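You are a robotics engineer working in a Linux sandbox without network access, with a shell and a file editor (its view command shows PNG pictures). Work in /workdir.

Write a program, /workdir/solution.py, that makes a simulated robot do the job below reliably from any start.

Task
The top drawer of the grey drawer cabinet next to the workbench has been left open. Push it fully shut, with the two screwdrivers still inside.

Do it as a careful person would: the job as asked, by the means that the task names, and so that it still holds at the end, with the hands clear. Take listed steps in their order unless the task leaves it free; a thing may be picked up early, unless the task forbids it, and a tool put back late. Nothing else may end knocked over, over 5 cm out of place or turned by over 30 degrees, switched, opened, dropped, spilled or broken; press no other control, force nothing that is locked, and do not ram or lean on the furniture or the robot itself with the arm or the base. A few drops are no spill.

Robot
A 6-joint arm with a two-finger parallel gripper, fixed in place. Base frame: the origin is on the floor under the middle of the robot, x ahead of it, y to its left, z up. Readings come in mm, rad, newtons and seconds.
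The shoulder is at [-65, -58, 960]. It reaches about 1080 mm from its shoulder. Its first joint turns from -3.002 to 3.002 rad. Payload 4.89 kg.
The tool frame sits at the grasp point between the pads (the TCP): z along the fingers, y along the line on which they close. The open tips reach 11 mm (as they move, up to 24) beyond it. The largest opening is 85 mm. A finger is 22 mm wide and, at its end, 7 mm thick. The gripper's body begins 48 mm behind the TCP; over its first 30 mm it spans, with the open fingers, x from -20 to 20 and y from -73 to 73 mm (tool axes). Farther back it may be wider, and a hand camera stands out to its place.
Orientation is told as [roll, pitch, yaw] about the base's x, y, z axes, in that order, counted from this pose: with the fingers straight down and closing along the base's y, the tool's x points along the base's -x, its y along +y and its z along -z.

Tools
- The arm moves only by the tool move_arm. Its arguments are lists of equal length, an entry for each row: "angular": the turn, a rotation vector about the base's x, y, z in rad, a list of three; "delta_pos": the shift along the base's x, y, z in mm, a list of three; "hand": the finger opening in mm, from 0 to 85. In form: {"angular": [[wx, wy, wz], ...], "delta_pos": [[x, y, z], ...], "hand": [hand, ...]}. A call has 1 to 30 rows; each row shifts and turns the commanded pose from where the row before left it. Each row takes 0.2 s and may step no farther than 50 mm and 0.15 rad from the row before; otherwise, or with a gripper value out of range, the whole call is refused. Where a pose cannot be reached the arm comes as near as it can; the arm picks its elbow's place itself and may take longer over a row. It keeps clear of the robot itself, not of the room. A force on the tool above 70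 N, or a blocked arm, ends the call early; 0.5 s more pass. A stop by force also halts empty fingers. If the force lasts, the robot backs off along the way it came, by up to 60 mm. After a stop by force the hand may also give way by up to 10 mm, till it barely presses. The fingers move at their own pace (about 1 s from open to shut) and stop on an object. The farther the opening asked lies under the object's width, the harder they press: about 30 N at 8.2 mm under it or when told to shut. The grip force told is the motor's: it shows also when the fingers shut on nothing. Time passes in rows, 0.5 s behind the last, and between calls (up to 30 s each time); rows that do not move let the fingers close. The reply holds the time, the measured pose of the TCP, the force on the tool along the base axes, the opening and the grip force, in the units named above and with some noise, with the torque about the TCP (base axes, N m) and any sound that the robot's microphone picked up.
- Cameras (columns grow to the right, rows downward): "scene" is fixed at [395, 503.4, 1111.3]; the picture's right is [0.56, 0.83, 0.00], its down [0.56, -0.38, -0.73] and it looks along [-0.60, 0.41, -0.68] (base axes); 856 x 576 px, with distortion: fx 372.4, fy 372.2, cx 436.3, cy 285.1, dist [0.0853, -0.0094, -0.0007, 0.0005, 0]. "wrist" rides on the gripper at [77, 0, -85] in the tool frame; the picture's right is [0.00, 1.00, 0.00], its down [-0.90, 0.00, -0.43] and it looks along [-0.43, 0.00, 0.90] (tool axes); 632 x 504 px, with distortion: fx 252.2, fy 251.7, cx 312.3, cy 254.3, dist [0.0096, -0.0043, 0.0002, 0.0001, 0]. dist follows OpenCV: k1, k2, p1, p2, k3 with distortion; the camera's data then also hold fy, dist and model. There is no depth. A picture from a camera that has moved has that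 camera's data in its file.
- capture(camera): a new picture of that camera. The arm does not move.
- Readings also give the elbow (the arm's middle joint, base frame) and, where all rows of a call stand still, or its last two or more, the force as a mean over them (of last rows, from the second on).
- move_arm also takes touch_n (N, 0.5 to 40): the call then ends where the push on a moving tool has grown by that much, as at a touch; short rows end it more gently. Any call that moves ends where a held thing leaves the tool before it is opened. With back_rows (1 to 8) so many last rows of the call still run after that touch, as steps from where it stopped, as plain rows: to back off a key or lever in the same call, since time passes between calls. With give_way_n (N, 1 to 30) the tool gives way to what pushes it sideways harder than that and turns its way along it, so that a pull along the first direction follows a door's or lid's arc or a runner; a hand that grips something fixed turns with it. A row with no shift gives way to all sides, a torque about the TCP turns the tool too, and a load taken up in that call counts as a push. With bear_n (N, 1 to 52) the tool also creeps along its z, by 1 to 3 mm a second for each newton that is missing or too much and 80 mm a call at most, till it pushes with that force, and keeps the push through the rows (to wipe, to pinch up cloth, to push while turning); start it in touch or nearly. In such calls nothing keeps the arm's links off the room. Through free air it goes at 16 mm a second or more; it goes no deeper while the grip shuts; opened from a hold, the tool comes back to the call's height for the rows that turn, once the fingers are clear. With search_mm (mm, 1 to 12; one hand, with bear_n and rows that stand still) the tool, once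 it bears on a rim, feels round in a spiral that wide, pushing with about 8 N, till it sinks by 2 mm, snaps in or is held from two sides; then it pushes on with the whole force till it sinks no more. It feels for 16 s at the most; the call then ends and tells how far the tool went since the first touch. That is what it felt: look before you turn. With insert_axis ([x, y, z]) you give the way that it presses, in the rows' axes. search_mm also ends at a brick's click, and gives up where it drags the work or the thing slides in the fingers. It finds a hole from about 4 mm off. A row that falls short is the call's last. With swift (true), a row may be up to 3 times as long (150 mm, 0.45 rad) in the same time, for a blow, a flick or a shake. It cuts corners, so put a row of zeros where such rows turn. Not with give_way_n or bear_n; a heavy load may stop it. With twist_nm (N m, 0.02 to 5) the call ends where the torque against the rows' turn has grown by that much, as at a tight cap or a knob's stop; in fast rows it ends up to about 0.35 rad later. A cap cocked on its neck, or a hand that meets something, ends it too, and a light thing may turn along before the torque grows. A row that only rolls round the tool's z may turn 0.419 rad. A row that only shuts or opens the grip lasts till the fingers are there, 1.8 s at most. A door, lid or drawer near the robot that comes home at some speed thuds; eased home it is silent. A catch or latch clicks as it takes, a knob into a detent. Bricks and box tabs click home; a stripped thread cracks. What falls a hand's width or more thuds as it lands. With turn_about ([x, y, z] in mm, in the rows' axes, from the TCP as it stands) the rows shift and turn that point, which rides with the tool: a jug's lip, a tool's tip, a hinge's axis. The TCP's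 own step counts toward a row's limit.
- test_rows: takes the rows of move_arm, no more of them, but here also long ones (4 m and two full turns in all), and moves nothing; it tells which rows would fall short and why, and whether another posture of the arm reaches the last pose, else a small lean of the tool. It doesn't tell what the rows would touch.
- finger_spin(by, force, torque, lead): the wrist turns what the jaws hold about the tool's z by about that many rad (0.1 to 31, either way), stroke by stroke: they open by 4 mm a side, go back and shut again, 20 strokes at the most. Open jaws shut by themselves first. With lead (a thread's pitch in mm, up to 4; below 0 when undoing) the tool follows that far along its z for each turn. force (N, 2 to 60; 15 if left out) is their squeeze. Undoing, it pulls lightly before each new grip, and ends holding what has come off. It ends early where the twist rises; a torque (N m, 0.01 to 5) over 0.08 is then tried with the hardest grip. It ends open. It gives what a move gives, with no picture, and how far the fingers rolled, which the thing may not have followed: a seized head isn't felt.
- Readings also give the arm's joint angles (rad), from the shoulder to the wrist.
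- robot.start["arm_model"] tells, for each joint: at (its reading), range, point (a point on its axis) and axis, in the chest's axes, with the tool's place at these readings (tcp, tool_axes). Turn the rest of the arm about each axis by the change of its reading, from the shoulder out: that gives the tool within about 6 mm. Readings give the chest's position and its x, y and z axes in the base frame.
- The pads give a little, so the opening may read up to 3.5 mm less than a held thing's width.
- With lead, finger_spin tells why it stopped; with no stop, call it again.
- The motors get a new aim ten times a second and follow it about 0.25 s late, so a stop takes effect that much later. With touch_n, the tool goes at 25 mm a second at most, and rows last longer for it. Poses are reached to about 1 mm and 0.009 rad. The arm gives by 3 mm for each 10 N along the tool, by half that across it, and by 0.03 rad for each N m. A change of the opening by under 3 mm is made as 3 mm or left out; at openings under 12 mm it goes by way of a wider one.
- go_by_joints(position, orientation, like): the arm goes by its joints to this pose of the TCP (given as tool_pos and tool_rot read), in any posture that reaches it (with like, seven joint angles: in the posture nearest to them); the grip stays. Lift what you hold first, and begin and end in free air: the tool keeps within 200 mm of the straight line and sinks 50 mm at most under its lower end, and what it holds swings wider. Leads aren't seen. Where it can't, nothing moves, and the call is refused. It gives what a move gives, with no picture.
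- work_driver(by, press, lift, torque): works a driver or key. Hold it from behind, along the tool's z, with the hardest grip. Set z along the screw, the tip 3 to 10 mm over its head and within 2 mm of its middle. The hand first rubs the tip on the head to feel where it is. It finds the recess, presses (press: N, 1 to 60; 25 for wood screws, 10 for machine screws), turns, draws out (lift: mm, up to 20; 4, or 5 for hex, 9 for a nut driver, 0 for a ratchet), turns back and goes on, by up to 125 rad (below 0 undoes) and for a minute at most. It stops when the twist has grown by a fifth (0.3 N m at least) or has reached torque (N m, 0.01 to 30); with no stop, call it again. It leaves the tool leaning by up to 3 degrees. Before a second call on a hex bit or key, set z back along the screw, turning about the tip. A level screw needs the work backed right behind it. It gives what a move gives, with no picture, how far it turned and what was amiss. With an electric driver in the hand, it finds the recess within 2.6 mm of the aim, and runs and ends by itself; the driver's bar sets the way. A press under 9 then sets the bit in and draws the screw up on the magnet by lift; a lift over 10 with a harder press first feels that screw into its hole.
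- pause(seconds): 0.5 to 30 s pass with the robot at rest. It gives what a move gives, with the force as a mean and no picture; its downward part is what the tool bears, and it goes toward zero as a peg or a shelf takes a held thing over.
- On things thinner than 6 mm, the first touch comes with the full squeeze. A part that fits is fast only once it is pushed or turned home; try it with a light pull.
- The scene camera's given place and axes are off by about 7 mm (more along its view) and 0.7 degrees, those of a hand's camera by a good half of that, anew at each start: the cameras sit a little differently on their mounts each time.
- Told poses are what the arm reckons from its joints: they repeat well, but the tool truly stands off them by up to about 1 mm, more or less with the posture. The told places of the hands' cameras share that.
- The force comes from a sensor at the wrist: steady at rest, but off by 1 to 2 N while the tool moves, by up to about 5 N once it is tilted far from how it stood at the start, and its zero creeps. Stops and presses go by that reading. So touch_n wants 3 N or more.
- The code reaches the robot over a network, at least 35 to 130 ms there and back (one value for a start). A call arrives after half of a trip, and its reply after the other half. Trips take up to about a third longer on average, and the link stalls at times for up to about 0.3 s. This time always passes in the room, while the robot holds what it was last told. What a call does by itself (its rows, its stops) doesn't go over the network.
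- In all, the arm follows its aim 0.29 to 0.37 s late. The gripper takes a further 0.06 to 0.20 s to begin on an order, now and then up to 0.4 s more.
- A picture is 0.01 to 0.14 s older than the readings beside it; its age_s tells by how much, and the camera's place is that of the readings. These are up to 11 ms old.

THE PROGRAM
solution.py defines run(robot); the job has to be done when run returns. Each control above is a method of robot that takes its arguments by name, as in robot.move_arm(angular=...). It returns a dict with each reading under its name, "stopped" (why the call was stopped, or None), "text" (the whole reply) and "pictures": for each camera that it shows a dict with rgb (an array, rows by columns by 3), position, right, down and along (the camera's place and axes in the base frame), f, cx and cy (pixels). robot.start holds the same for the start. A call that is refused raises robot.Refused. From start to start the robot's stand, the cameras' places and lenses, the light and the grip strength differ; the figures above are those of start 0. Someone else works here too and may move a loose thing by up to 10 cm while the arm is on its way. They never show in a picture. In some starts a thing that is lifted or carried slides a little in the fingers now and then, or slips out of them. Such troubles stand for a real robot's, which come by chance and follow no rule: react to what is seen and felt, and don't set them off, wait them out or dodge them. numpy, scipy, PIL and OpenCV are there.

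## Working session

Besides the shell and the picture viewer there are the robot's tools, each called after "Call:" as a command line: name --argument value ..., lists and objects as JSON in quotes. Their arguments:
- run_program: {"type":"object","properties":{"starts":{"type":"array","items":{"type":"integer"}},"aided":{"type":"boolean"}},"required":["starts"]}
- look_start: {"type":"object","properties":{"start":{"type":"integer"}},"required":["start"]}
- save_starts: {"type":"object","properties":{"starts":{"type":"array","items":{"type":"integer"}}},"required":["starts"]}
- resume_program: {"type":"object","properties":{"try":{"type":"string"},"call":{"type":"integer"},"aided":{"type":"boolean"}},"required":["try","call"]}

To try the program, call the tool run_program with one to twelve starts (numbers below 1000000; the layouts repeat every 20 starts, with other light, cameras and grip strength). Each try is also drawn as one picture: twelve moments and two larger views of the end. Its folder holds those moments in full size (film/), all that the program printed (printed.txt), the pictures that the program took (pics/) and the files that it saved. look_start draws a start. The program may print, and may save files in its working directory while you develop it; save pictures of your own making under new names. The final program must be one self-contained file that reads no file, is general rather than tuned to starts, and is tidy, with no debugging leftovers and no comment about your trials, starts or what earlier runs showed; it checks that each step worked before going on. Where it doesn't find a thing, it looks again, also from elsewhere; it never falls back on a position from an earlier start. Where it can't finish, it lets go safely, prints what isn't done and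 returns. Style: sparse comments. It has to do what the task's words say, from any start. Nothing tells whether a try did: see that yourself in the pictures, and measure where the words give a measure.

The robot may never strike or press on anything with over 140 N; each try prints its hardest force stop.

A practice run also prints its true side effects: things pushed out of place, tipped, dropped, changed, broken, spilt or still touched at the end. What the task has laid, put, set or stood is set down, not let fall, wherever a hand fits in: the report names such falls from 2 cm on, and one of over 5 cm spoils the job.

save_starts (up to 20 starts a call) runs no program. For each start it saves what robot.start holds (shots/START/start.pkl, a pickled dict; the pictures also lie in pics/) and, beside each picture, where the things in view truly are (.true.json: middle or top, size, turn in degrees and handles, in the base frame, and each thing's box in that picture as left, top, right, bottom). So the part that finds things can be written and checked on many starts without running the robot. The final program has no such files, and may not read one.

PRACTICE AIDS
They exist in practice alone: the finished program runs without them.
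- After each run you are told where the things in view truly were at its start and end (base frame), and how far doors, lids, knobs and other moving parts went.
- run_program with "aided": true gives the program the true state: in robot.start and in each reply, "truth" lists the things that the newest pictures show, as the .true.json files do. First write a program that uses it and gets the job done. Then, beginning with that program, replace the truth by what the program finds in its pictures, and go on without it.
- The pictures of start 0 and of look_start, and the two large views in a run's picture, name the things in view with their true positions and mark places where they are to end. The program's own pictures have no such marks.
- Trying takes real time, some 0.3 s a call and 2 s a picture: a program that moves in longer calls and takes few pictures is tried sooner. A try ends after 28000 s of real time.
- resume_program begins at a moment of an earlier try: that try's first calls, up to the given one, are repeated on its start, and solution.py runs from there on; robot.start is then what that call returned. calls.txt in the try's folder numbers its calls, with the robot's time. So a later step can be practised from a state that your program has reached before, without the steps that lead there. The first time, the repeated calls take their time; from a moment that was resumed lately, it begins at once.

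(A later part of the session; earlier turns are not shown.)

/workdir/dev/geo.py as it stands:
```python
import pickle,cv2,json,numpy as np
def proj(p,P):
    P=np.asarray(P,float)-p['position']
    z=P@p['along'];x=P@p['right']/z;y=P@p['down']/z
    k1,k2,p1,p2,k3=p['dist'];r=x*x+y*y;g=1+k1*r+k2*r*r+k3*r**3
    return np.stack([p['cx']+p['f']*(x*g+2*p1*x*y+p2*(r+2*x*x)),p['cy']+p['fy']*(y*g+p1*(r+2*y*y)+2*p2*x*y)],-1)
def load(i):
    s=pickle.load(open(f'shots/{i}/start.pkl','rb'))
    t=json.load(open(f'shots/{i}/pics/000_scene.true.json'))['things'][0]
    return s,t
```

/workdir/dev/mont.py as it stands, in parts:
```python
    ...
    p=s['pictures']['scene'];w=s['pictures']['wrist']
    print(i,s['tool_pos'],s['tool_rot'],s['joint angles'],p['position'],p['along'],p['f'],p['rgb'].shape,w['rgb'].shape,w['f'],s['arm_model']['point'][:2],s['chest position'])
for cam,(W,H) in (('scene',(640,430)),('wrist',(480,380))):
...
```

View /workdir/dev/r.png

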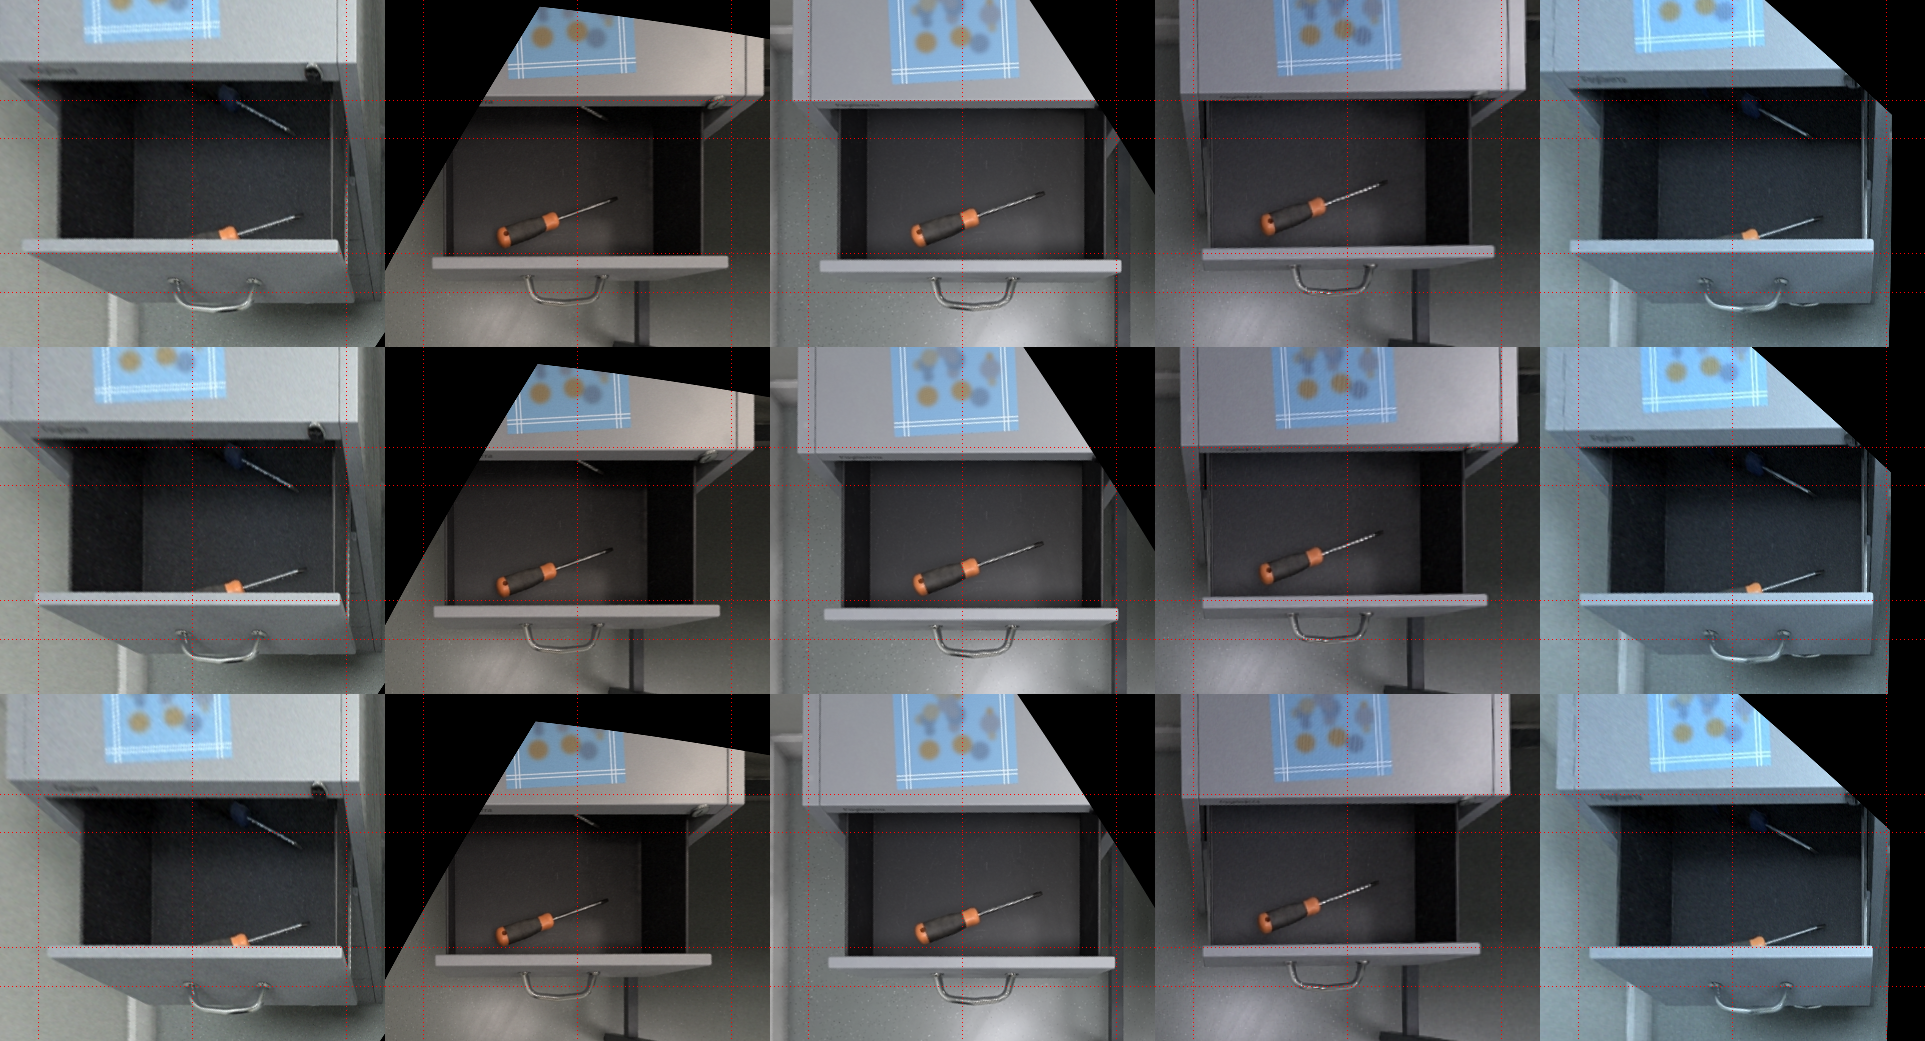

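```bash
cd /workdir; cat > solution.py <<'E'
import numpy as np, pickle
from scipy.spatial.transform import Rotation as Rot
R0=np.diag([-1.,1,-1])
def run(robot):
    st={'r':robot.start}
    def pose():
        r=st['r'];return np.array(r['tool_pos'],float),Rot.from_euler('xyz',r['tool_rot'])
    def go(p,R,hand=0,step=40,**k):
        p0,Ra=pose();d=np.array(p)-p0;w=(R*Ra.inv()).as_rotvec()
        n=int(max(1,np.ceil(np.linalg.norm(d)/step),np.ceil(np.linalg.norm(w)/.12)))
        st['r']=robot.move_arm(angular=[list(w/n)]*n,delta_pos=[list(d/n)]*n,hand=[hand]*n,**k)
        print(st['r']['text'].replace('\n',' | '),'STOP',st['r']['stopped'],list(st['r']['pictures']))
    h=np.array([t for t in robot.start['truth'] if t['name']=='top drawer'][0]['handles'][0])
    def ori(t): return Rot.from_euler('x',t,degrees=True)*Rot.from_euler('z',90,degrees=True)
    p,R=pose();go([p[0],p[1],900],R)
    pics=[]
    for dy,z,t in((-80,900,10),(120,900,0),(-40,800,20)):
        go([h[0],h[1]+dy,z],ori(t))
        r=robot.capture(camera='wrist');print(r.keys());pics.append(r['pictures']['wrist'])
    go([h[0],h[1]-40,760],ori(55))
    go([h[0],h[1]-40,665],ori(55))
    pics.append(robot.capture(camera='wrist')['pictures']['wrist'])
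    robot.capture(camera='scene')
    go([h[0],h[1]+60,665],ori(55),step=5,touch_n=3)
    for i in range(14):
        p,R=pose()
        go([h[0],p[1]+20,665],ori(55),step=4,touch_n=20)
        if st['r']['stopped']:break
    print(robot.pause(seconds=1)['text'])
    pics.append(robot.capture(camera='wrist')['pictures']['wrist'])
    robot.capture(camera='scene')
    p,R=pose();go(p+[0,-80,20],R)
    for dy,z,t in((120,850,20),(260,900,0)):
        go([h[0],h[1]+dy,z],ori(t))
        r=robot.capture(camera='wrist');pics.append(r['pictures']['wrist'])
    robot.capture(camera='scene')
    pickle.dump(pics,open('pics.pkl','wb'))
E
```

```text
(no output)
```

Call:
run_program --starts '[0]' --aided true

```text
start 0: the program ran to its end; ended at 42 s after 32 calls; force stops 0; side effects: none; picture: runs/002_start0/film.png
truly, at the start (base frame, mm): top drawer middle [130.0, 853.0, 592.0], slid to 200.0 (shut 0.0, open 395.0)
truly, at the end (base frame, mm): top drawer middle [130.0, 1053.0, 592.0], slid to -0.0 (shut 0.0, open 395.0); wiping cloth middle [110.0, 1015.0, 720.0], its own corners [[39.0, 936.0, 720.0], [189.0, 944.0, 720.0], [181.0, 1094.0, 720.0], [31.0, 1086.0, 720.0]], 100% lying open; light diode middle [158.0, 1260.0, 875.0], turned -9.0 degrees; relay middle [219.0, 1257.0, 880.0], turned -34.0 degrees; resistor middle [41.0, 1260.0, 875.0], turned 10.0 degrees; terminal block middle [218.0, 1258.0, 807.0], turned -5.0 degrees; capacitor middle [42.0, 1260.0, 807.0], turned -18.0 degrees; relay middle [275.0, 1259.0, 880.0], turned -22.0 degrees; new filter cartridge middle [472.0, 834.0, 765.0], turned 0.0 degrees; pliers middle [458.0, 1041.0, 768.0], turned 90.0 degrees; light diode middle [127.0, 1292.0, 875.0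], turned -15.0 degrees; washer middle [157.0, 1260.0, 732.0], turned 26.0 degrees; terminal block middle [273.0, 1260.0, 807.0], turned -17.0 degrees; capacitor middle [-13.0, 1258.0, 807.0], turned -1.0 degrees; brass standoff middle [220.0, 1258.0, 734.0], turned -4.0 degrees; long bolt middle [41.0, 1260.0, 734.0], turned 34.0 degrees
truly, parts that move: top drawer slides from 0 (shut) to 395 (open) mm: 200 at the start, -0 to 200 on the way, -0 at the end; second drawer slides from 0 (shut) to 395 (open) mm: 0 at the start, 0 to 0 on the way, 0 at the end; bottom middle parts cabinet drawer slides from 0 (shut) to 125 (open) mm: 0 at the start, 0 to 0 on the way, 0 at the end
| grip_force: 19.8 | joint angles: [1.276, 1.347, 0.0, 1.229, 3.515, 1.33, -0.169] | elbow: [173.9, 398.9, 1054.2] | joints allow a turn about the tool's z of: [3.142, -2.793] | chest position: [-0.1, -0.2, 959.9] | chest axes: [[1.0, 0.0, 0.0], [0.0, 1.0, 0.0001], [0.0, -0.0001, 1.0]] | stopped in row 4: the force on the tool changed by as much as was asked; the commanded pose now lies on the row's line, as far along as the tool got STOP stopped in row 4: the force on the tool changed by as much as was asked; the commanded pose now lies on the row's line, as far along as the tool got []
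t: 36.7
tool_pos: [130.3, 891.2, 664.5]
tool_rot: [0.007, -0.96, 1.564]
wrist_force: [-0.7, 2.5, 0.0]
mean force: [-0.72, 2.39, -0.1]
moment: [-0.2, -0.03, -0.06]
gripper_width: 0.0
grip_force: 20.5
joint angles: [1.276, 1.347, 0.0, 1.229, 3.515, 1.33, -0.169]
elbow: [173.9, 398.9, 1054.2]
chest position: [-0.1, -0.1, 959.9]
chest axes: [[1.0, 0.0, 0.0], [0.0, 1.0, 0.0], [0.0, 0.0, 1.0]]
t: 38.2 | tool_pos: [130.3, 811.7, 685.6] | tool_rot: [0.005, -0.962, 1.564] | wrist_force: [-0.8, 3.2, -0.5] | moment: [-0.16, -0.04, -0.12] | gripper_width: 0.0 | grip_force: 23.9 | joint angles: [1.237, 1.215, 0.0, 1.548, 3.697, 1.299, -0.192] | elbow: [183.9, 379.1, 1107.8] | joints allow a turn about the tool's z of: [3.142, -2.793] | chest position: [-0.1, -0.1, 959.9] | chest axes: [[1.0, 0.0, 0.0], [0.0, 1.0, 0.0], [0.0, 0.0, 1.0]] STOP None []
t: 40.1 | tool_pos: [129.6, 795.5, 850.1] | tool_rot: [0.004, -0.348, 1.569] | wrist_force: [-1.0, 0.7, 0.1] | moment: [-0.09, -0.12, -0.05] | gripper_width: 0.0 | grip_force: 23.5 | joint angles: [1.285, 0.749, 0.0, 1.436, 2.519, 1.473, -0.269] | elbow: [135.0, 279.9, 1270.9] | joints allow a turn about the tool's z of: [3.316, -2.793] | chest position: [-0.1, -0.2, 959.9] | chest axes: [[1.0, 0.0001, 0.0], [-0.0001, 1.0, 0.0], [0.0, 0.0, 1.0]] STOP None []
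t: 41.9 | tool_pos: [129.6, 917.7, 892.1] | tool_rot: [0.002, -0.047, 1.571] | wrist_force: [-0.8, 0.1, -0.2] | moment: [-0.01, -0.12, 0.0] | gripper_width: 0.0 | grip_force: 23.4 | joint angles: [1.346, 1.335, 0.0, 0.056, 1.438, 1.559, -0.223] | elbow: [144.9, 403.9, 1058.9] | out of reach, approached as far as the arm can: row 4 (row 4: joint 3 at its end (1 is at the shoulder); short by 21.0 mm and 0.052 rad) | joints allow a turn about the tool's z of: [3.142, -2.793] | chest position: [-0.1, -0.1, 959.9] | chest axes: [[1.0, 0.0, 0.0], [0.0, 1.0, 0.0], [0.0, 0.0, 1.0]] STOP None []
```

```bash
cd /workdir; ls -R runs/002_start0; cut -c1-330 runs/002_start0/printed.txt | sed 's/| joint angles.*//'; cat runs/002_start0/calls.txt | cut -c1-150; grep -i -o '.\{30\}\(thud\|click\|sound\).\{60\}' runs/002_start0/printed.txt
```

```text
runs/002_start0:
calls.txt
film
film.png
pics
pics.pkl
printed.txt
solution.py

runs/002_start0/film:
00_0s.png
01_5s.png
02_11s.png
03_12s.png
04_17s.png
05_23s.png
06_28s.png
07_34s.png
08_37s.png
09_42s.png
10_42s.png
11_42s.png

runs/002_start0/pics:
000_scene.json
000_scene.png
000_wrist.json
000_wrist.png
004_wrist.json
004_wrist.png
006_wrist.json
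006_wrist.png
008_wrist.json
008_wrist.png
012_wrist.json
012_wrist.png
013_scene.json
013_scene.png
031_wrist.json
031_wrist.png
032_scene.json
032_scene.png
035_wrist.json
035_wrist.png
038_wrist.json
038_wrist.png
039_scene.json
039_scene.png
t: 1.6 | tool_pos: [-299.0, 460.8, 899.9] | tool_rot: [0.002, -0.005, 0.002] | wrist_force: [0.8, -0.1, -1.0] | moment: [0.0, 0.11, -0.01] | gripper_width: 0.0 | grip_force: 23.9 
t: 5.1 | tool_pos: [129.4, 596.4, 900.4] | tool_rot: [0.002, -0.173, 1.571] | wrist_force: [0.4, 0.6, -0.4] | moment: [-0.08, 0.03, 0.01] | gripper_width: 0.0 | grip_force: 23.0 
dict_keys(['stopped', 'text', 'taken', 'truth', 'pictures'])
t: 7.0 | tool_pos: [129.7, 796.9, 900.1] | tool_rot: [-0.005, 0.007, 1.567] | wrist_force: [-0.5, 0.1, -0.3] | moment: [-0.01, -0.06, 0.0] | gripper_width: 0.0 | grip_force: 23.7 
dict_keys(['stopped', 'text', 'taken', 'truth', 'pictures'])
t: 8.7 | tool_pos: [130.6, 636.1, 799.6] | tool_rot: [-0.003, -0.356, 1.578] | wrist_force: [-0.1, 1.5, -1.1] | moment: [-0.14, -0.01, -0.01] | gripper_width: 0.0 | grip_force: 23.6 
dict_keys(['stopped', 'text', 'taken', 'truth', 'pictures'])
t: 10.6 | tool_pos: [130.0, 637.5, 759.9] | tool_rot: [0.011, -0.955, 1.555] | wrist_force: [0.2, 3.5, -0.1] | moment: [-0.25, 0.02, 0.0] | gripper_width: 0.0 | grip_force: 23.3 
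t: 11.9 | tool_pos: [130.3, 636.7, 664.9] | tool_rot: [0.004, -0.963, 1.571] | wrist_force: [0.5, 3.0, -0.1] | moment: [-0.22, 0.05, 0.04] | gripper_width: 0.0 | grip_force: 24.0 
t: 15.3 | tool_pos: [130.3, 691.9, 665.2] | tool_rot: [-0.01, -0.958, 1.581] | wrist_force: [-0.7, 3.4, 0.2] | moment: [-0.29, -0.05, -0.12] | gripper_width: 0.0 | grip_force: 24.1 
t: 17.1 | tool_pos: [129.6, 710.5, 664.8] | tool_rot: [0.003, -0.962, 1.571] | wrist_force: [0.9, -0.5, -0.2] | moment: [-0.19, 0.04, -0.04] | gripper_width: 0.0 | grip_force: 19.6 
t: 19.0 | tool_pos: [129.7, 730.4, 664.8] | tool_rot: [0.005, -0.96, 1.562] | wrist_force: [-1.8, -0.5, -0.5] | moment: [-0.18, -0.06, -0.08] | gripper_width: 0.0 | grip_force: 20.1 
t: 20.8 | tool_pos: [130.4, 750.0, 665.3] | tool_rot: [-0.009, -0.954, 1.581] | wrist_force: [0.0, -0.2, -0.9] | moment: [-0.12, -0.01, -0.08] | gripper_width: 0.0 | grip_force: 20.6 
t: 22.7 | tool_pos: [130.3, 770.0, 665.0] | tool_rot: [-0.003, -0.965, 1.576] | wrist_force: [0.8, -0.4, -0.1] | moment: [-0.22, -0.06, -0.14] | gripper_width: 0.0 | grip_force: 20.0 
t: 24.5 | tool_pos: [129.7, 789.5, 665.0] | tool_rot: [-0.005, -0.963, 1.569] | wrist_force: [0.7, 0.5, -0.1] | moment: [-0.3, -0.05, -0.1] | gripper_width: 0.0 | grip_force: 20.0 
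t: 26.4 | tool_pos: [129.7, 809.1, 665.3] | tool_rot: [0.014, -0.958, 1.56] | wrist_force: [0.3, -0.8, 0.1] | moment: [-0.17, 0.01, -0.01] | gripper_width: 0.0 | grip_force: 20.2 
t: 28.2 | tool_pos: [130.3, 829.4, 665.4] | tool_rot: [-0.007, -0.96, 1.579] | wrist_force: [-1.0, 0.8, 0.7] | moment: [-0.36, 0.04, 0.05] | gripper_width: 0.0 | grip_force: 20.4 
t: 30.1 | tool_pos: [130.2, 849.3, 664.7] | tool_rot: [0.005, -0.965, 1.567] | wrist_force: [0.2, -0.2, 0.5] | moment: [-0.29, -0.07, -0.15] | gripper_width: 0.0 | grip_force: 19.9 
t: 31.9 | tool_pos: [130.0, 868.5, 664.2] | tool_rot: [-0.007, -0.958, 1.576] | wrist_force: [-0.1, -0.7, -0.2] | moment: [-0.11, -0.03, -0.11] | gripper_width: 0.0 | grip_force: 19.8 
t: 33.8 | tool_pos: [130.3, 889.8, 665.3] | tool_rot: [0.005, -0.961, 1.567] | wrist_force: [0.4, 3.5, 0.2] | moment: [-0.27, 0.03, 0.02] | gripper_width: 0.0 | grip_force: 23.2 
t: 35.1 | tool_pos: [130.2, 891.2, 664.7] | tool_rot: [0.007, -0.96, 1.564] | wrist_force: [-0.4, 0.5, 1.1] | moment: [-0.2, -0.02, -0.05] | gripper_width: 0.0 | grip_force: 19.8 
t: 36.7
tool_pos: [130.3, 891.2, 664.5]
tool_rot: [0.007, -0.96, 1.564]
wrist_force: [-0.7, 2.5, 0.0]
mean force: [-0.72, 2.39, -0.1]
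moment: [-0.2, -0.03, -0.06]
gripper_width: 0.0
grip_force: 20.5
joint angles: [1.276, 1.347, 0.0, 1.229, 3.515, 1.33, -0.169]
elbow: [173.9, 398.9, 1054.2]
chest position: [-0.1, -0.1, 959.9]
chest axes: [[1.0, 0.0, 0.0], [0.0, 1.0, 0.0], [0.0, 0.0, 1.0]]
t: 38.2 | tool_pos: [130.3, 811.7, 685.6] | tool_rot: [0.005, -0.962, 1.564] | wrist_force: [-0.8, 3.2, -0.5] | moment: [-0.16, -0.04, -0.12] | gripper_width: 0.0 | grip_force: 23.9 
t: 40.1 | tool_pos: [129.6, 795.5, 850.1] | tool_rot: [0.004, -0.348, 1.569] | wrist_force: [-1.0, 0.7, 0.1] | moment: [-0.09, -0.12, -0.05] | gripper_width: 0.0 | grip_force: 23.5 
t: 41.9 | tool_pos: [129.6, 917.7, 892.1] | tool_rot: [0.002, -0.047, 1.571] | wrist_force: [-0.8, 0.1, -0.2] | moment: [-0.01, -0.12, 0.0] | gripper_width: 0.0 | grip_force: 23.4 
1 1.6 s move_arm
2 5.1 s move_arm
3 5.1 s capture
4 7.0 s move_arm
5 7.0 s capture
6 8.7 s move_arm
7 8.8 s capture
8 10.6 s move_arm
9 11.9 s move_arm
10 11.9 s capture
11 12.0 s capture
12 15.3 s move_arm
13 17.1 s move_arm
14 19.0 s move_arm
15 20.8 s move_arm
16 22.7 s move_arm
17 24.5 s move_arm
18 26.4 s move_arm
19 28.2 s move_arm
20 30.1 s move_arm
21 31.9 s move_arm
22 33.8 s move_arm
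23 35.1 s move_arm
24 36.7 s pause
25 36.8 s capture
26 36.8 s capture
27 38.2 s move_arm
28 40.1 s move_arm
29 40.1 s capture
30 41.9 s move_arm
31 41.9 s capture
32 42.0 s capture
```

View /workdir/runs/002_start0/film.png

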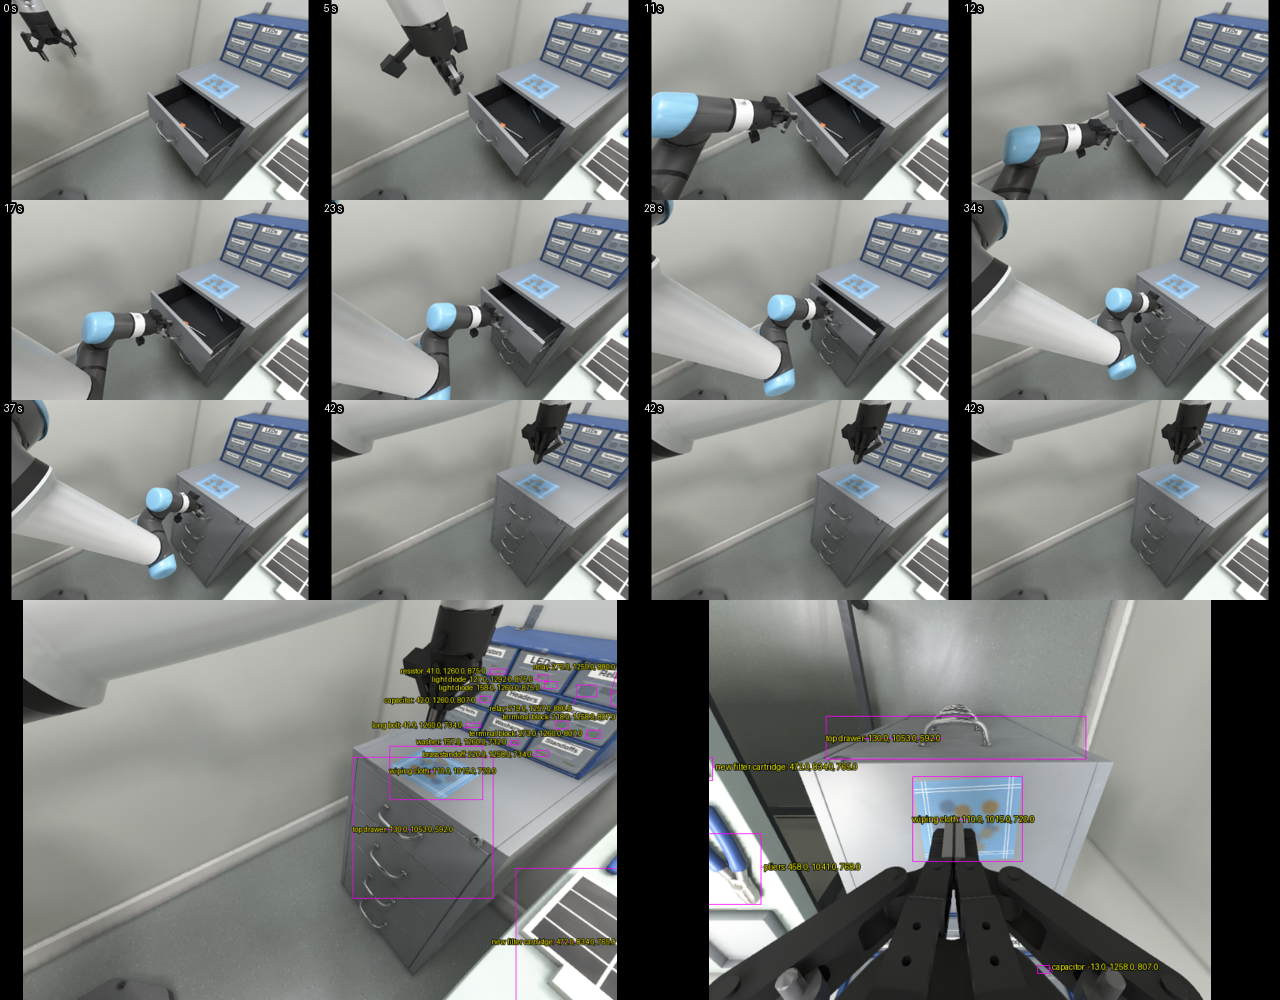

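```bash
cd /workdir; python3 -c "
import pickle,cv2,numpy as np
P=pickle.load(open('runs/002_start0/pics.pkl','rb'))
ims=[p['rgb'][...,::-1] for p in P]
for p in P: print({k:v for k,v in p.items() if k!='rgb'})
cv2.imwrite('dev/w.png',np.vstack([np.hstack(ims[:3]),np.hstack([ims[3],ims[4],ims[5]])]))
"; grep -n 'stopped\|STOP s' runs/002_start0/printed.txt | sed 's/.*chest axes//' 
```

```text
{'position': array([128.2, 506.6, 970.1]), 'right': array([-1.0e+00,  1.4e-03,  9.0e-04]), 'down': array([0.0016, 0.8154, 0.5789]), 'along': array([ 1.000e-04,  5.789e-01, -8.154e-01]), 'f': 252.2, 'cx': 312.3, 'cy': 254.3, 'fy': 251.7, 'dist': array([ 0.0096, -0.0043,  0.0002,  0.0001,  0.    ]), 'model': 'radial', 'age_s': 0.029}
{'position': array([127.8, 720.8, 984.6]), 'right': array([-1.    ,  0.0028, -0.0043]), 'down': array([8.000e-04, 9.062e-01, 4.229e-01]), 'along': array([ 0.0051,  0.4229, -0.9062]), 'f': 252.2, 'cx': 312.3, 'cy': 254.3, 'fy': 251.7, 'dist': array([ 0.0096, -0.0043,  0.0002,  0.0001,  0.    ]), 'model': 'radial', 'age_s': 0.026}
{'position': array([129.7, 535.3, 852. ]), 'right': array([-1.    , -0.0057, -0.0038]), 'down': array([-0.0067,  0.6982,  0.7159]), 'along': array([-0.0014,  0.7159, -0.6983]), 'f': 252.2, 'cx': 312.3, 'cy': 254.3, 'fy': 251.7, 'dist': array([ 0.0096, -0.0043,  0.0002,  0.0001,  0.    ]), 'model': 'radial', 'age_s': 0.053}
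{'position': array([129.3, 523.8, 649.9]), 'right': array([-1.    , -0.0028,  0.0015]), 'down': array([0.0011, 0.163 , 0.9867]), 'along': array([-0.003 ,  0.9867, -0.163 ]), 'f': 252.2, 'cx': 312.3, 'cy': 254.3, 'fy': 251.7, 'dist': array([ 0.0096, -0.0043,  0.0002,  0.0001,  0.    ]), 'model': 'radial', 'age_s': 0.031}
{'position': array([128.9, 778.1, 650.2]), 'right': array([-1.    ,  0.0013,  0.0036]), 'down': array([0.0038, 0.1672, 0.9859]), 'along': array([ 6.000e-04,  9.859e-01, -1.672e-01]), 'f': 252.2, 'cx': 312.3, 'cy': 254.3, 'fy': 251.7, 'dist': array([ 0.0096, -0.0043,  0.0002,  0.0001,  0.    ]), 'model': 'radial', 'age_s': 0.031}
{'position': array([128.2, 695.1, 903.1]), 'right': array([-1.0e+00,  5.0e-04,  2.9e-03]), 'down': array([0.0025, 0.7042, 0.7101]), 'along': array([-0.0017,  0.7101, -0.7042]), 'f': 252.2, 'cx': 312.3, 'cy': 254.3, 'fy': 251.7, 'dist': array([ 0.0096, -0.0043,  0.0002,  0.0001,  0.    ]), 'model': 'radial', 'age_s': 0.039}
{'position': array([128.4, 837.6, 972.9]), 'right': array([-1.e+00,  6.e-04,  6.e-04]), 'down': array([8.000e-04, 8.817e-01, 4.719e-01]), 'along': array([-3.000e-04,  4.719e-01, -8.817e-01]), 'f': 252.2, 'cx': 312.3, 'cy': 254.3, 'fy': 251.7, 'dist': array([ 0.0096, -0.0043,  0.0002,  0.0001,  0.    ]), 'model': 'radial', 'age_s': 0.039}
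3:dict_keys(['stopped', 'text', 'taken', 'truth', 'pictures'])
5:dict_keys(['stopped', 'text', 'taken', 'truth', 'pictures'])
7:dict_keys(['stopped', 'text', 'taken', 'truth', 'pictures'])
: [[1.0, 0.0, 0.0], [0.0, 1.0, 0.0001], [0.0, -0.0001, 1.0]] | stopped in row 14: the force on the tool changed by as much as was asked; the commanded pose now lies on the row's line, as far along as the tool got STOP stopped in row 14: the force on the tool changed by as much as was asked; the commanded pose now lies on the row's line, as far along as the tool got []
: [[1.0, 0.0, 0.0], [0.0, 1.0, 0.0001], [0.0, -0.0001, 1.0]] | stopped in row 4: the force on the tool changed by as much as was asked; the commanded pose now lies on the row's line, as far along as the tool got STOP stopped in row 4: the force on the tool changed by as much as was asked; the commanded pose now lies on the row's line, as far along as the tool got []
```

View /workdir/dev/w.png

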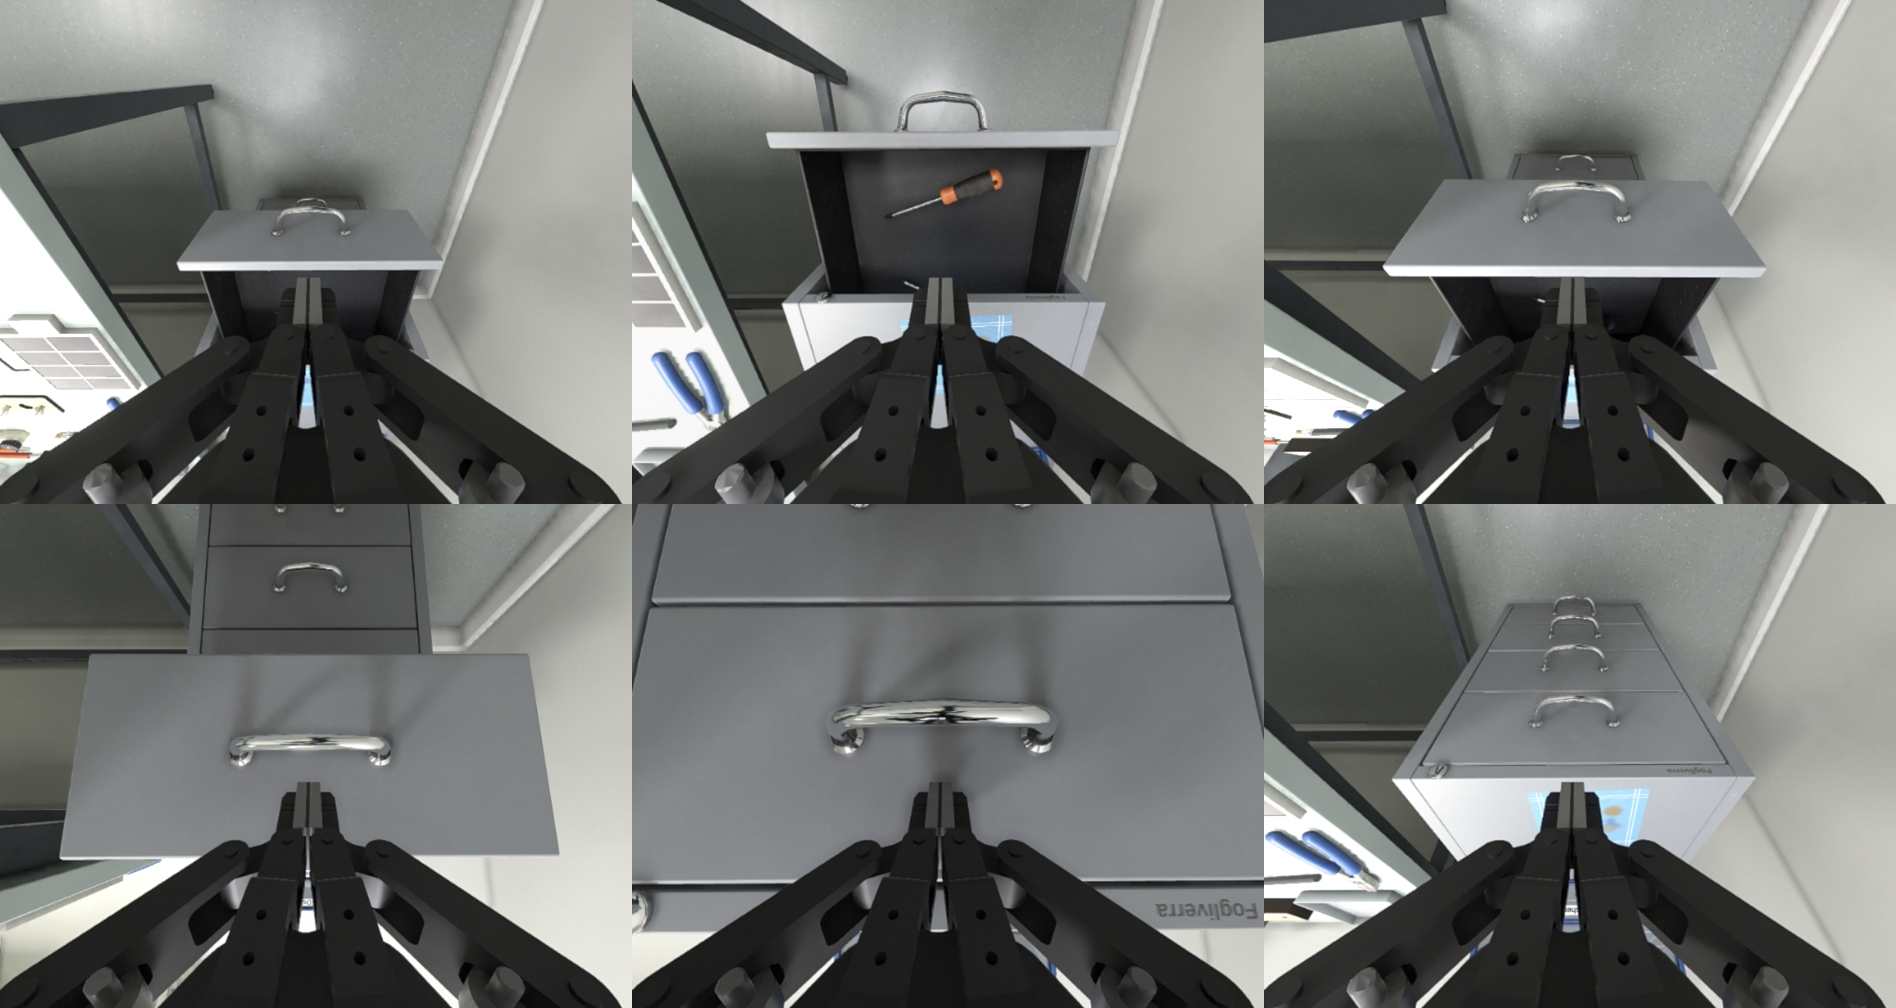

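Call:
save_starts --starts '[20,21,22,23,24,25,26,27,28,29,30,31,32,33,34,35,36,37,38,39]'

```text
shots/20: start.pkl, pics/000_scene.true.json, pics/000_wrist.true.json
shots/21: start.pkl, pics/000_scene.true.json, pics/000_wrist.true.json
shots/22: start.pkl, pics/000_scene.true.json, pics/000_wrist.true.json
shots/23: start.pkl, pics/000_scene.true.json, pics/000_wrist.true.json
shots/24: start.pkl, pics/000_scene.true.json, pics/000_wrist.true.json
shots/25: start.pkl, pics/000_scene.true.json, pics/000_wrist.true.json
shots/26: start.pkl, pics/000_scene.true.json, pics/000_wrist.true.json
shots/27: start.pkl, pics/000_scene.true.json, pics/000_wrist.true.json
shots/28: start.pkl, pics/000_scene.true.json, pics/000_wrist.true.json
shots/29: start.pkl, pics/000_scene.true.json, pics/000_wrist.true.json
shots/30: start.pkl, pics/000_scene.true.json, pics/000_wrist.true.json
shots/31: start.pkl, pics/000_scene.true.json, pics/000_wrist.true.json
shots/32: start.pkl, pics/000_scene.true.json, pics/000_wrist.true.json
shots/33: start.pkl, pics/000_scene.true.json, pics/000_wrist.true.json
shots/34: start.pkl, pics/000_scene.true.json, pics/000_wrist.true.json
shots/35: start.pkl, pics/000_scene.true.json, pics/000_wrist.true.json
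shots/36: start.pkl, pics/000_scene.true.json, pics/000_wrist.true.json
shots/37: start.pkl, pics/000_scene.true.json, pics/000_wrist.true.json
shots/38: start.pkl, pics/000_scene.true.json, pics/000_wrist.true.json
shots/39: start.pkl, pics/000_scene.true.json, pics/000_wrist.true.json
```

Call:
save_starts --starts '[40,41,42,43,44,45,46,47,48,49,50,51,52,53,54,55,56,57,58,59]'

```text
shots/40: start.pkl, pics/000_scene.true.json, pics/000_wrist.true.json
shots/41: start.pkl, pics/000_scene.true.json, pics/000_wrist.true.json
shots/42: start.pkl, pics/000_scene.true.json, pics/000_wrist.true.json
shots/43: start.pkl, pics/000_scene.true.json, pics/000_wrist.true.json
shots/44: start.pkl, pics/000_scene.true.json, pics/000_wrist.true.json
shots/45: start.pkl, pics/000_scene.true.json, pics/000_wrist.true.json
shots/46: start.pkl, pics/000_scene.true.json, pics/000_wrist.true.json
shots/47: start.pkl, pics/000_scene.true.json, pics/000_wrist.true.json
shots/48: start.pkl, pics/000_scene.true.json, pics/000_wrist.true.json
shots/49: start.pkl, pics/000_scene.true.json, pics/000_wrist.true.json
shots/50: start.pkl, pics/000_scene.true.json, pics/000_wrist.true.json
shots/51: start.pkl, pics/000_scene.true.json, pics/000_wrist.true.json
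shots/52: start.pkl, pics/000_scene.true.json, pics/000_wrist.true.json
shots/53: start.pkl, pics/000_scene.true.json, pics/000_wrist.true.json
shots/54: start.pkl, pics/000_scene.true.json, pics/000_wrist.true.json
shots/55: start.pkl, pics/000_scene.true.json, pics/000_wrist.true.json
shots/56: start.pkl, pics/000_scene.true.json, pics/000_wrist.true.json
shots/57: start.pkl, pics/000_scene.true.json, pics/000_wrist.true.json
shots/58: start.pkl, pics/000_scene.true.json, pics/000_wrist.true.json
shots/59: start.pkl, pics/000_scene.true.json, pics/000_wrist.true.json
```

Call:
save_starts --starts '[60,61,62,63,64,65,66,67,68,69,70,71,72,73,74,75,76,77,78,79]'

```text
shots/60: start.pkl, pics/000_scene.true.json, pics/000_wrist.true.json
shots/61: start.pkl, pics/000_scene.true.json, pics/000_wrist.true.json
shots/62: start.pkl, pics/000_scene.true.json, pics/000_wrist.true.json
shots/63: start.pkl, pics/000_scene.true.json, pics/000_wrist.true.json
shots/64: start.pkl, pics/000_scene.true.json, pics/000_wrist.true.json
shots/65: start.pkl, pics/000_scene.true.json, pics/000_wrist.true.json
shots/66: start.pkl, pics/000_scene.true.json, pics/000_wrist.true.json
shots/67: start.pkl, pics/000_scene.true.json, pics/000_wrist.true.json
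shots/68: start.pkl, pics/000_scene.true.json, pics/000_wrist.true.json
shots/69: start.pkl, pics/000_scene.true.json, pics/000_wrist.true.json
shots/70: start.pkl, pics/000_scene.true.json, pics/000_wrist.true.json
shots/71: start.pkl, pics/000_scene.true.json, pics/000_wrist.true.json
shots/72: start.pkl, pics/000_scene.true.json, pics/000_wrist.true.json
shots/73: start.pkl, pics/000_scene.true.json, pics/000_wrist.true.json
shots/74: start.pkl, pics/000_scene.true.json, pics/000_wrist.true.json
shots/75: start.pkl, pics/000_scene.true.json, pics/000_wrist.true.json
shots/76: start.pkl, pics/000_scene.true.json, pics/000_wrist.true.json
shots/77: start.pkl, pics/000_scene.true.json, pics/000_wrist.true.json
shots/78: start.pkl, pics/000_scene.true.json, pics/000_wrist.true.json
shots/79: start.pkl, pics/000_scene.true.json, pics/000_wrist.true.json
```

Call:
save_starts --starts '[80,81,82,83,84,85,86,87,88,89,90,91,92,93,94,95,96,97,98,99]'

```text
shots/80: start.pkl, pics/000_scene.true.json, pics/000_wrist.true.json
shots/81: start.pkl, pics/000_scene.true.json, pics/000_wrist.true.json
shots/82: start.pkl, pics/000_scene.true.json, pics/000_wrist.true.json
shots/83: start.pkl, pics/000_scene.true.json, pics/000_wrist.true.json
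shots/84: start.pkl, pics/000_scene.true.json, pics/000_wrist.true.json
shots/85: start.pkl, pics/000_scene.true.json, pics/000_wrist.true.json
shots/86: start.pkl, pics/000_scene.true.json, pics/000_wrist.true.json
shots/87: start.pkl, pics/000_scene.true.json, pics/000_wrist.true.json
shots/88: start.pkl, pics/000_scene.true.json, pics/000_wrist.true.json
shots/89: start.pkl, pics/000_scene.true.json, pics/000_wrist.true.json
shots/90: start.pkl, pics/000_scene.true.json, pics/000_wrist.true.json
shots/91: start.pkl, pics/000_scene.true.json, pics/000_wrist.true.json
shots/92: start.pkl, pics/000_scene.true.json, pics/000_wrist.true.json
shots/93: start.pkl, pics/000_scene.true.json, pics/000_wrist.true.json
shots/94: start.pkl, pics/000_scene.true.json, pics/000_wrist.true.json
shots/95: start.pkl, pics/000_scene.true.json, pics/000_wrist.true.json
shots/96: start.pkl, pics/000_scene.true.json, pics/000_wrist.true.json
shots/97: start.pkl, pics/000_scene.true.json, pics/000_wrist.true.json
shots/98: start.pkl, pics/000_scene.true.json, pics/000_wrist.true.json
shots/99: start.pkl, pics/000_scene.true.json, pics/000_wrist.true.json
```

```bash
cd /workdir; cat > dev/r2.py <<'E'
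import sys;sys.path.insert(0,'dev')
from geo import *
ims=[]
for i in (2,12,17):
    s,t=load(i);p=s['pictures']['scene'];h=t['handles'][0]
    X,Y=np.meshgrid(np.arange(-300,700,1.6)+h[0],np.arange(600,-600,-1.6)+h[1])
    uv=proj(p,np.stack([X,Y,0*X+760],-1)).astype(np.float32)
    im=cv2.remap(p['rgb'][...,::-1].copy(),uv,None,cv2.INTER_LINEAR)
    for yy in range(-500,600,100): 
        r=int((600-yy)/1.6); im[r,::4]=(0,0,255); cv2.putText(im,str(yy),(2,r),0,.4,(0,255,255))
    for xx in range(-200,700,100):
        im[::4,int((xx+300)/1.6)]=(0,0,255); cv2.putText(im,str(xx),(int((xx+300)/1.6),12),0,.4,(0,255,255))
    ims.append(im)
cv2.imwrite('dev/r.png',np.hstack(ims))
from scipy.spatial.transform import Rotation as Rot
m=load(0)[0]['arm_model']
def fk(q):
    P=np.array(m['point']+[m['tcp']]);A=np.array(m['axis'])
    for j in range(7):
        if not A[j].any():continue
        R=Rot.from_rotvec(A[j]*(q[j]-m['at'][j]))
        P[j+1:]=R.apply(P[j+1:]-P[j])+P[j];A[j+1:]=R.apply(A[j+1:])
    return P+[0,0,960]
print(fk([1.276, 1.347, 0.0, 1.229, 3.515, 1.33, -0.169]).round())
print(fk([1.237, 1.215, 0.0, 1.548, 3.697, 1.299, -0.192]).round())
E
python3 dev/r2.py; for i in $(seq 0 99); do python3 -c "
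import json;t=json.load(open('shots/$i/pics/000_scene.true.json'))['things'];t=[x for x in t if x['name']=='top drawer'];print([(x['centre'],x['axis'],x['now']) for x in t])"; done | sort | uniq -c; sed -n 8,11p runs/002_start0/printed.txt | cut -c1-330
```

```text
[[  60.    0.  960.]
 [ -72.   40.  960.]
 [ -72.   40.  960.]
 [ 174.  399. 1054.]
 [ 235.  600.  723.]
 [ 113.  636.  723.]
 [ 130.  775.  747.]
 [ 130.  891.  665.]]
[[  60.    0.  960.]
 [ -70.   45.  960.]
 [ -70.   45.  960.]
 [ 184.  379. 1108.]
 [ 231.  516.  744.]
 [ 111.  557.  744.]
 [ 131.  695.  767.]
 [ 131.  812.  685.]]
     15 [([130.0, 853.0, 592.0], [0.0, -1.0, 0.0], 200.0)]
     20 [([180.0, 803.0, 592.0], [0.0, -1.0, 0.0], 200.0)]
     35 [([180.0, 853.0, 592.0], [0.0, -1.0, 0.0], 200.0)]
     30 [([230.0, 853.0, 592.0], [0.0, -1.0, 0.0], 200.0)]
t: 10.6 | tool_pos: [130.0, 637.5, 759.9] | tool_rot: [0.011, -0.955, 1.555] | wrist_force: [0.2, 3.5, -0.1] | moment: [-0.25, 0.02, 0.0] | gripper_width: 0.0 | grip_force: 23.3 | joint angles: [1.108, 0.934, 0.0, 2.154, 3.99, 1.201, -0.271] | elbow: [206.1, 309.0, 1212.9] | joints allow a turn about the tool's z of: [3.316, -2.
t: 11.9 | tool_pos: [130.3, 636.7, 664.9] | tool_rot: [0.004, -0.963, 1.571] | wrist_force: [0.5, 3.0, -0.1] | moment: [-0.22, 0.05, 0.04] | gripper_width: 0.0 | grip_force: 24.0 | joint angles: [1.103, 1.199, 0.0, 2.032, 4.138, 1.189, -0.281] | elbow: [232.2, 357.0, 1114.1] | joints allow a turn about the tool's z of: [3.316, -
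t: 15.3 | tool_pos: [130.3, 691.9, 665.2] | tool_rot: [-0.01, -0.958, 1.581] | wrist_force: [-0.7, 3.4, 0.2] | moment: [-0.29, -0.05, -0.12] | gripper_width: 0.0 | grip_force: 24.1 | joint angles: [1.159, 1.196, 0.0, 1.885, 3.999, 1.237, -0.253] | elbow: [211.9, 364.9, 1116.0] | joints allow a turn about the tool's z of: [3.316,
t: 17.1 | tool_pos: [129.6, 710.5, 664.8] | tool_rot: [0.003, -0.962, 1.571] | wrist_force: [0.9, -0.5, -0.2] | moment: [-0.19, 0.04, -0.04] | gripper_width: 0.0 | grip_force: 19.6 | joint angles: [1.171, 1.201, 0.0, 1.831, 3.955, 1.243, -0.237] | elbow: [206.9, 368.3, 1112.9] | joints allow a turn about the tool's z of: [3.142,
```

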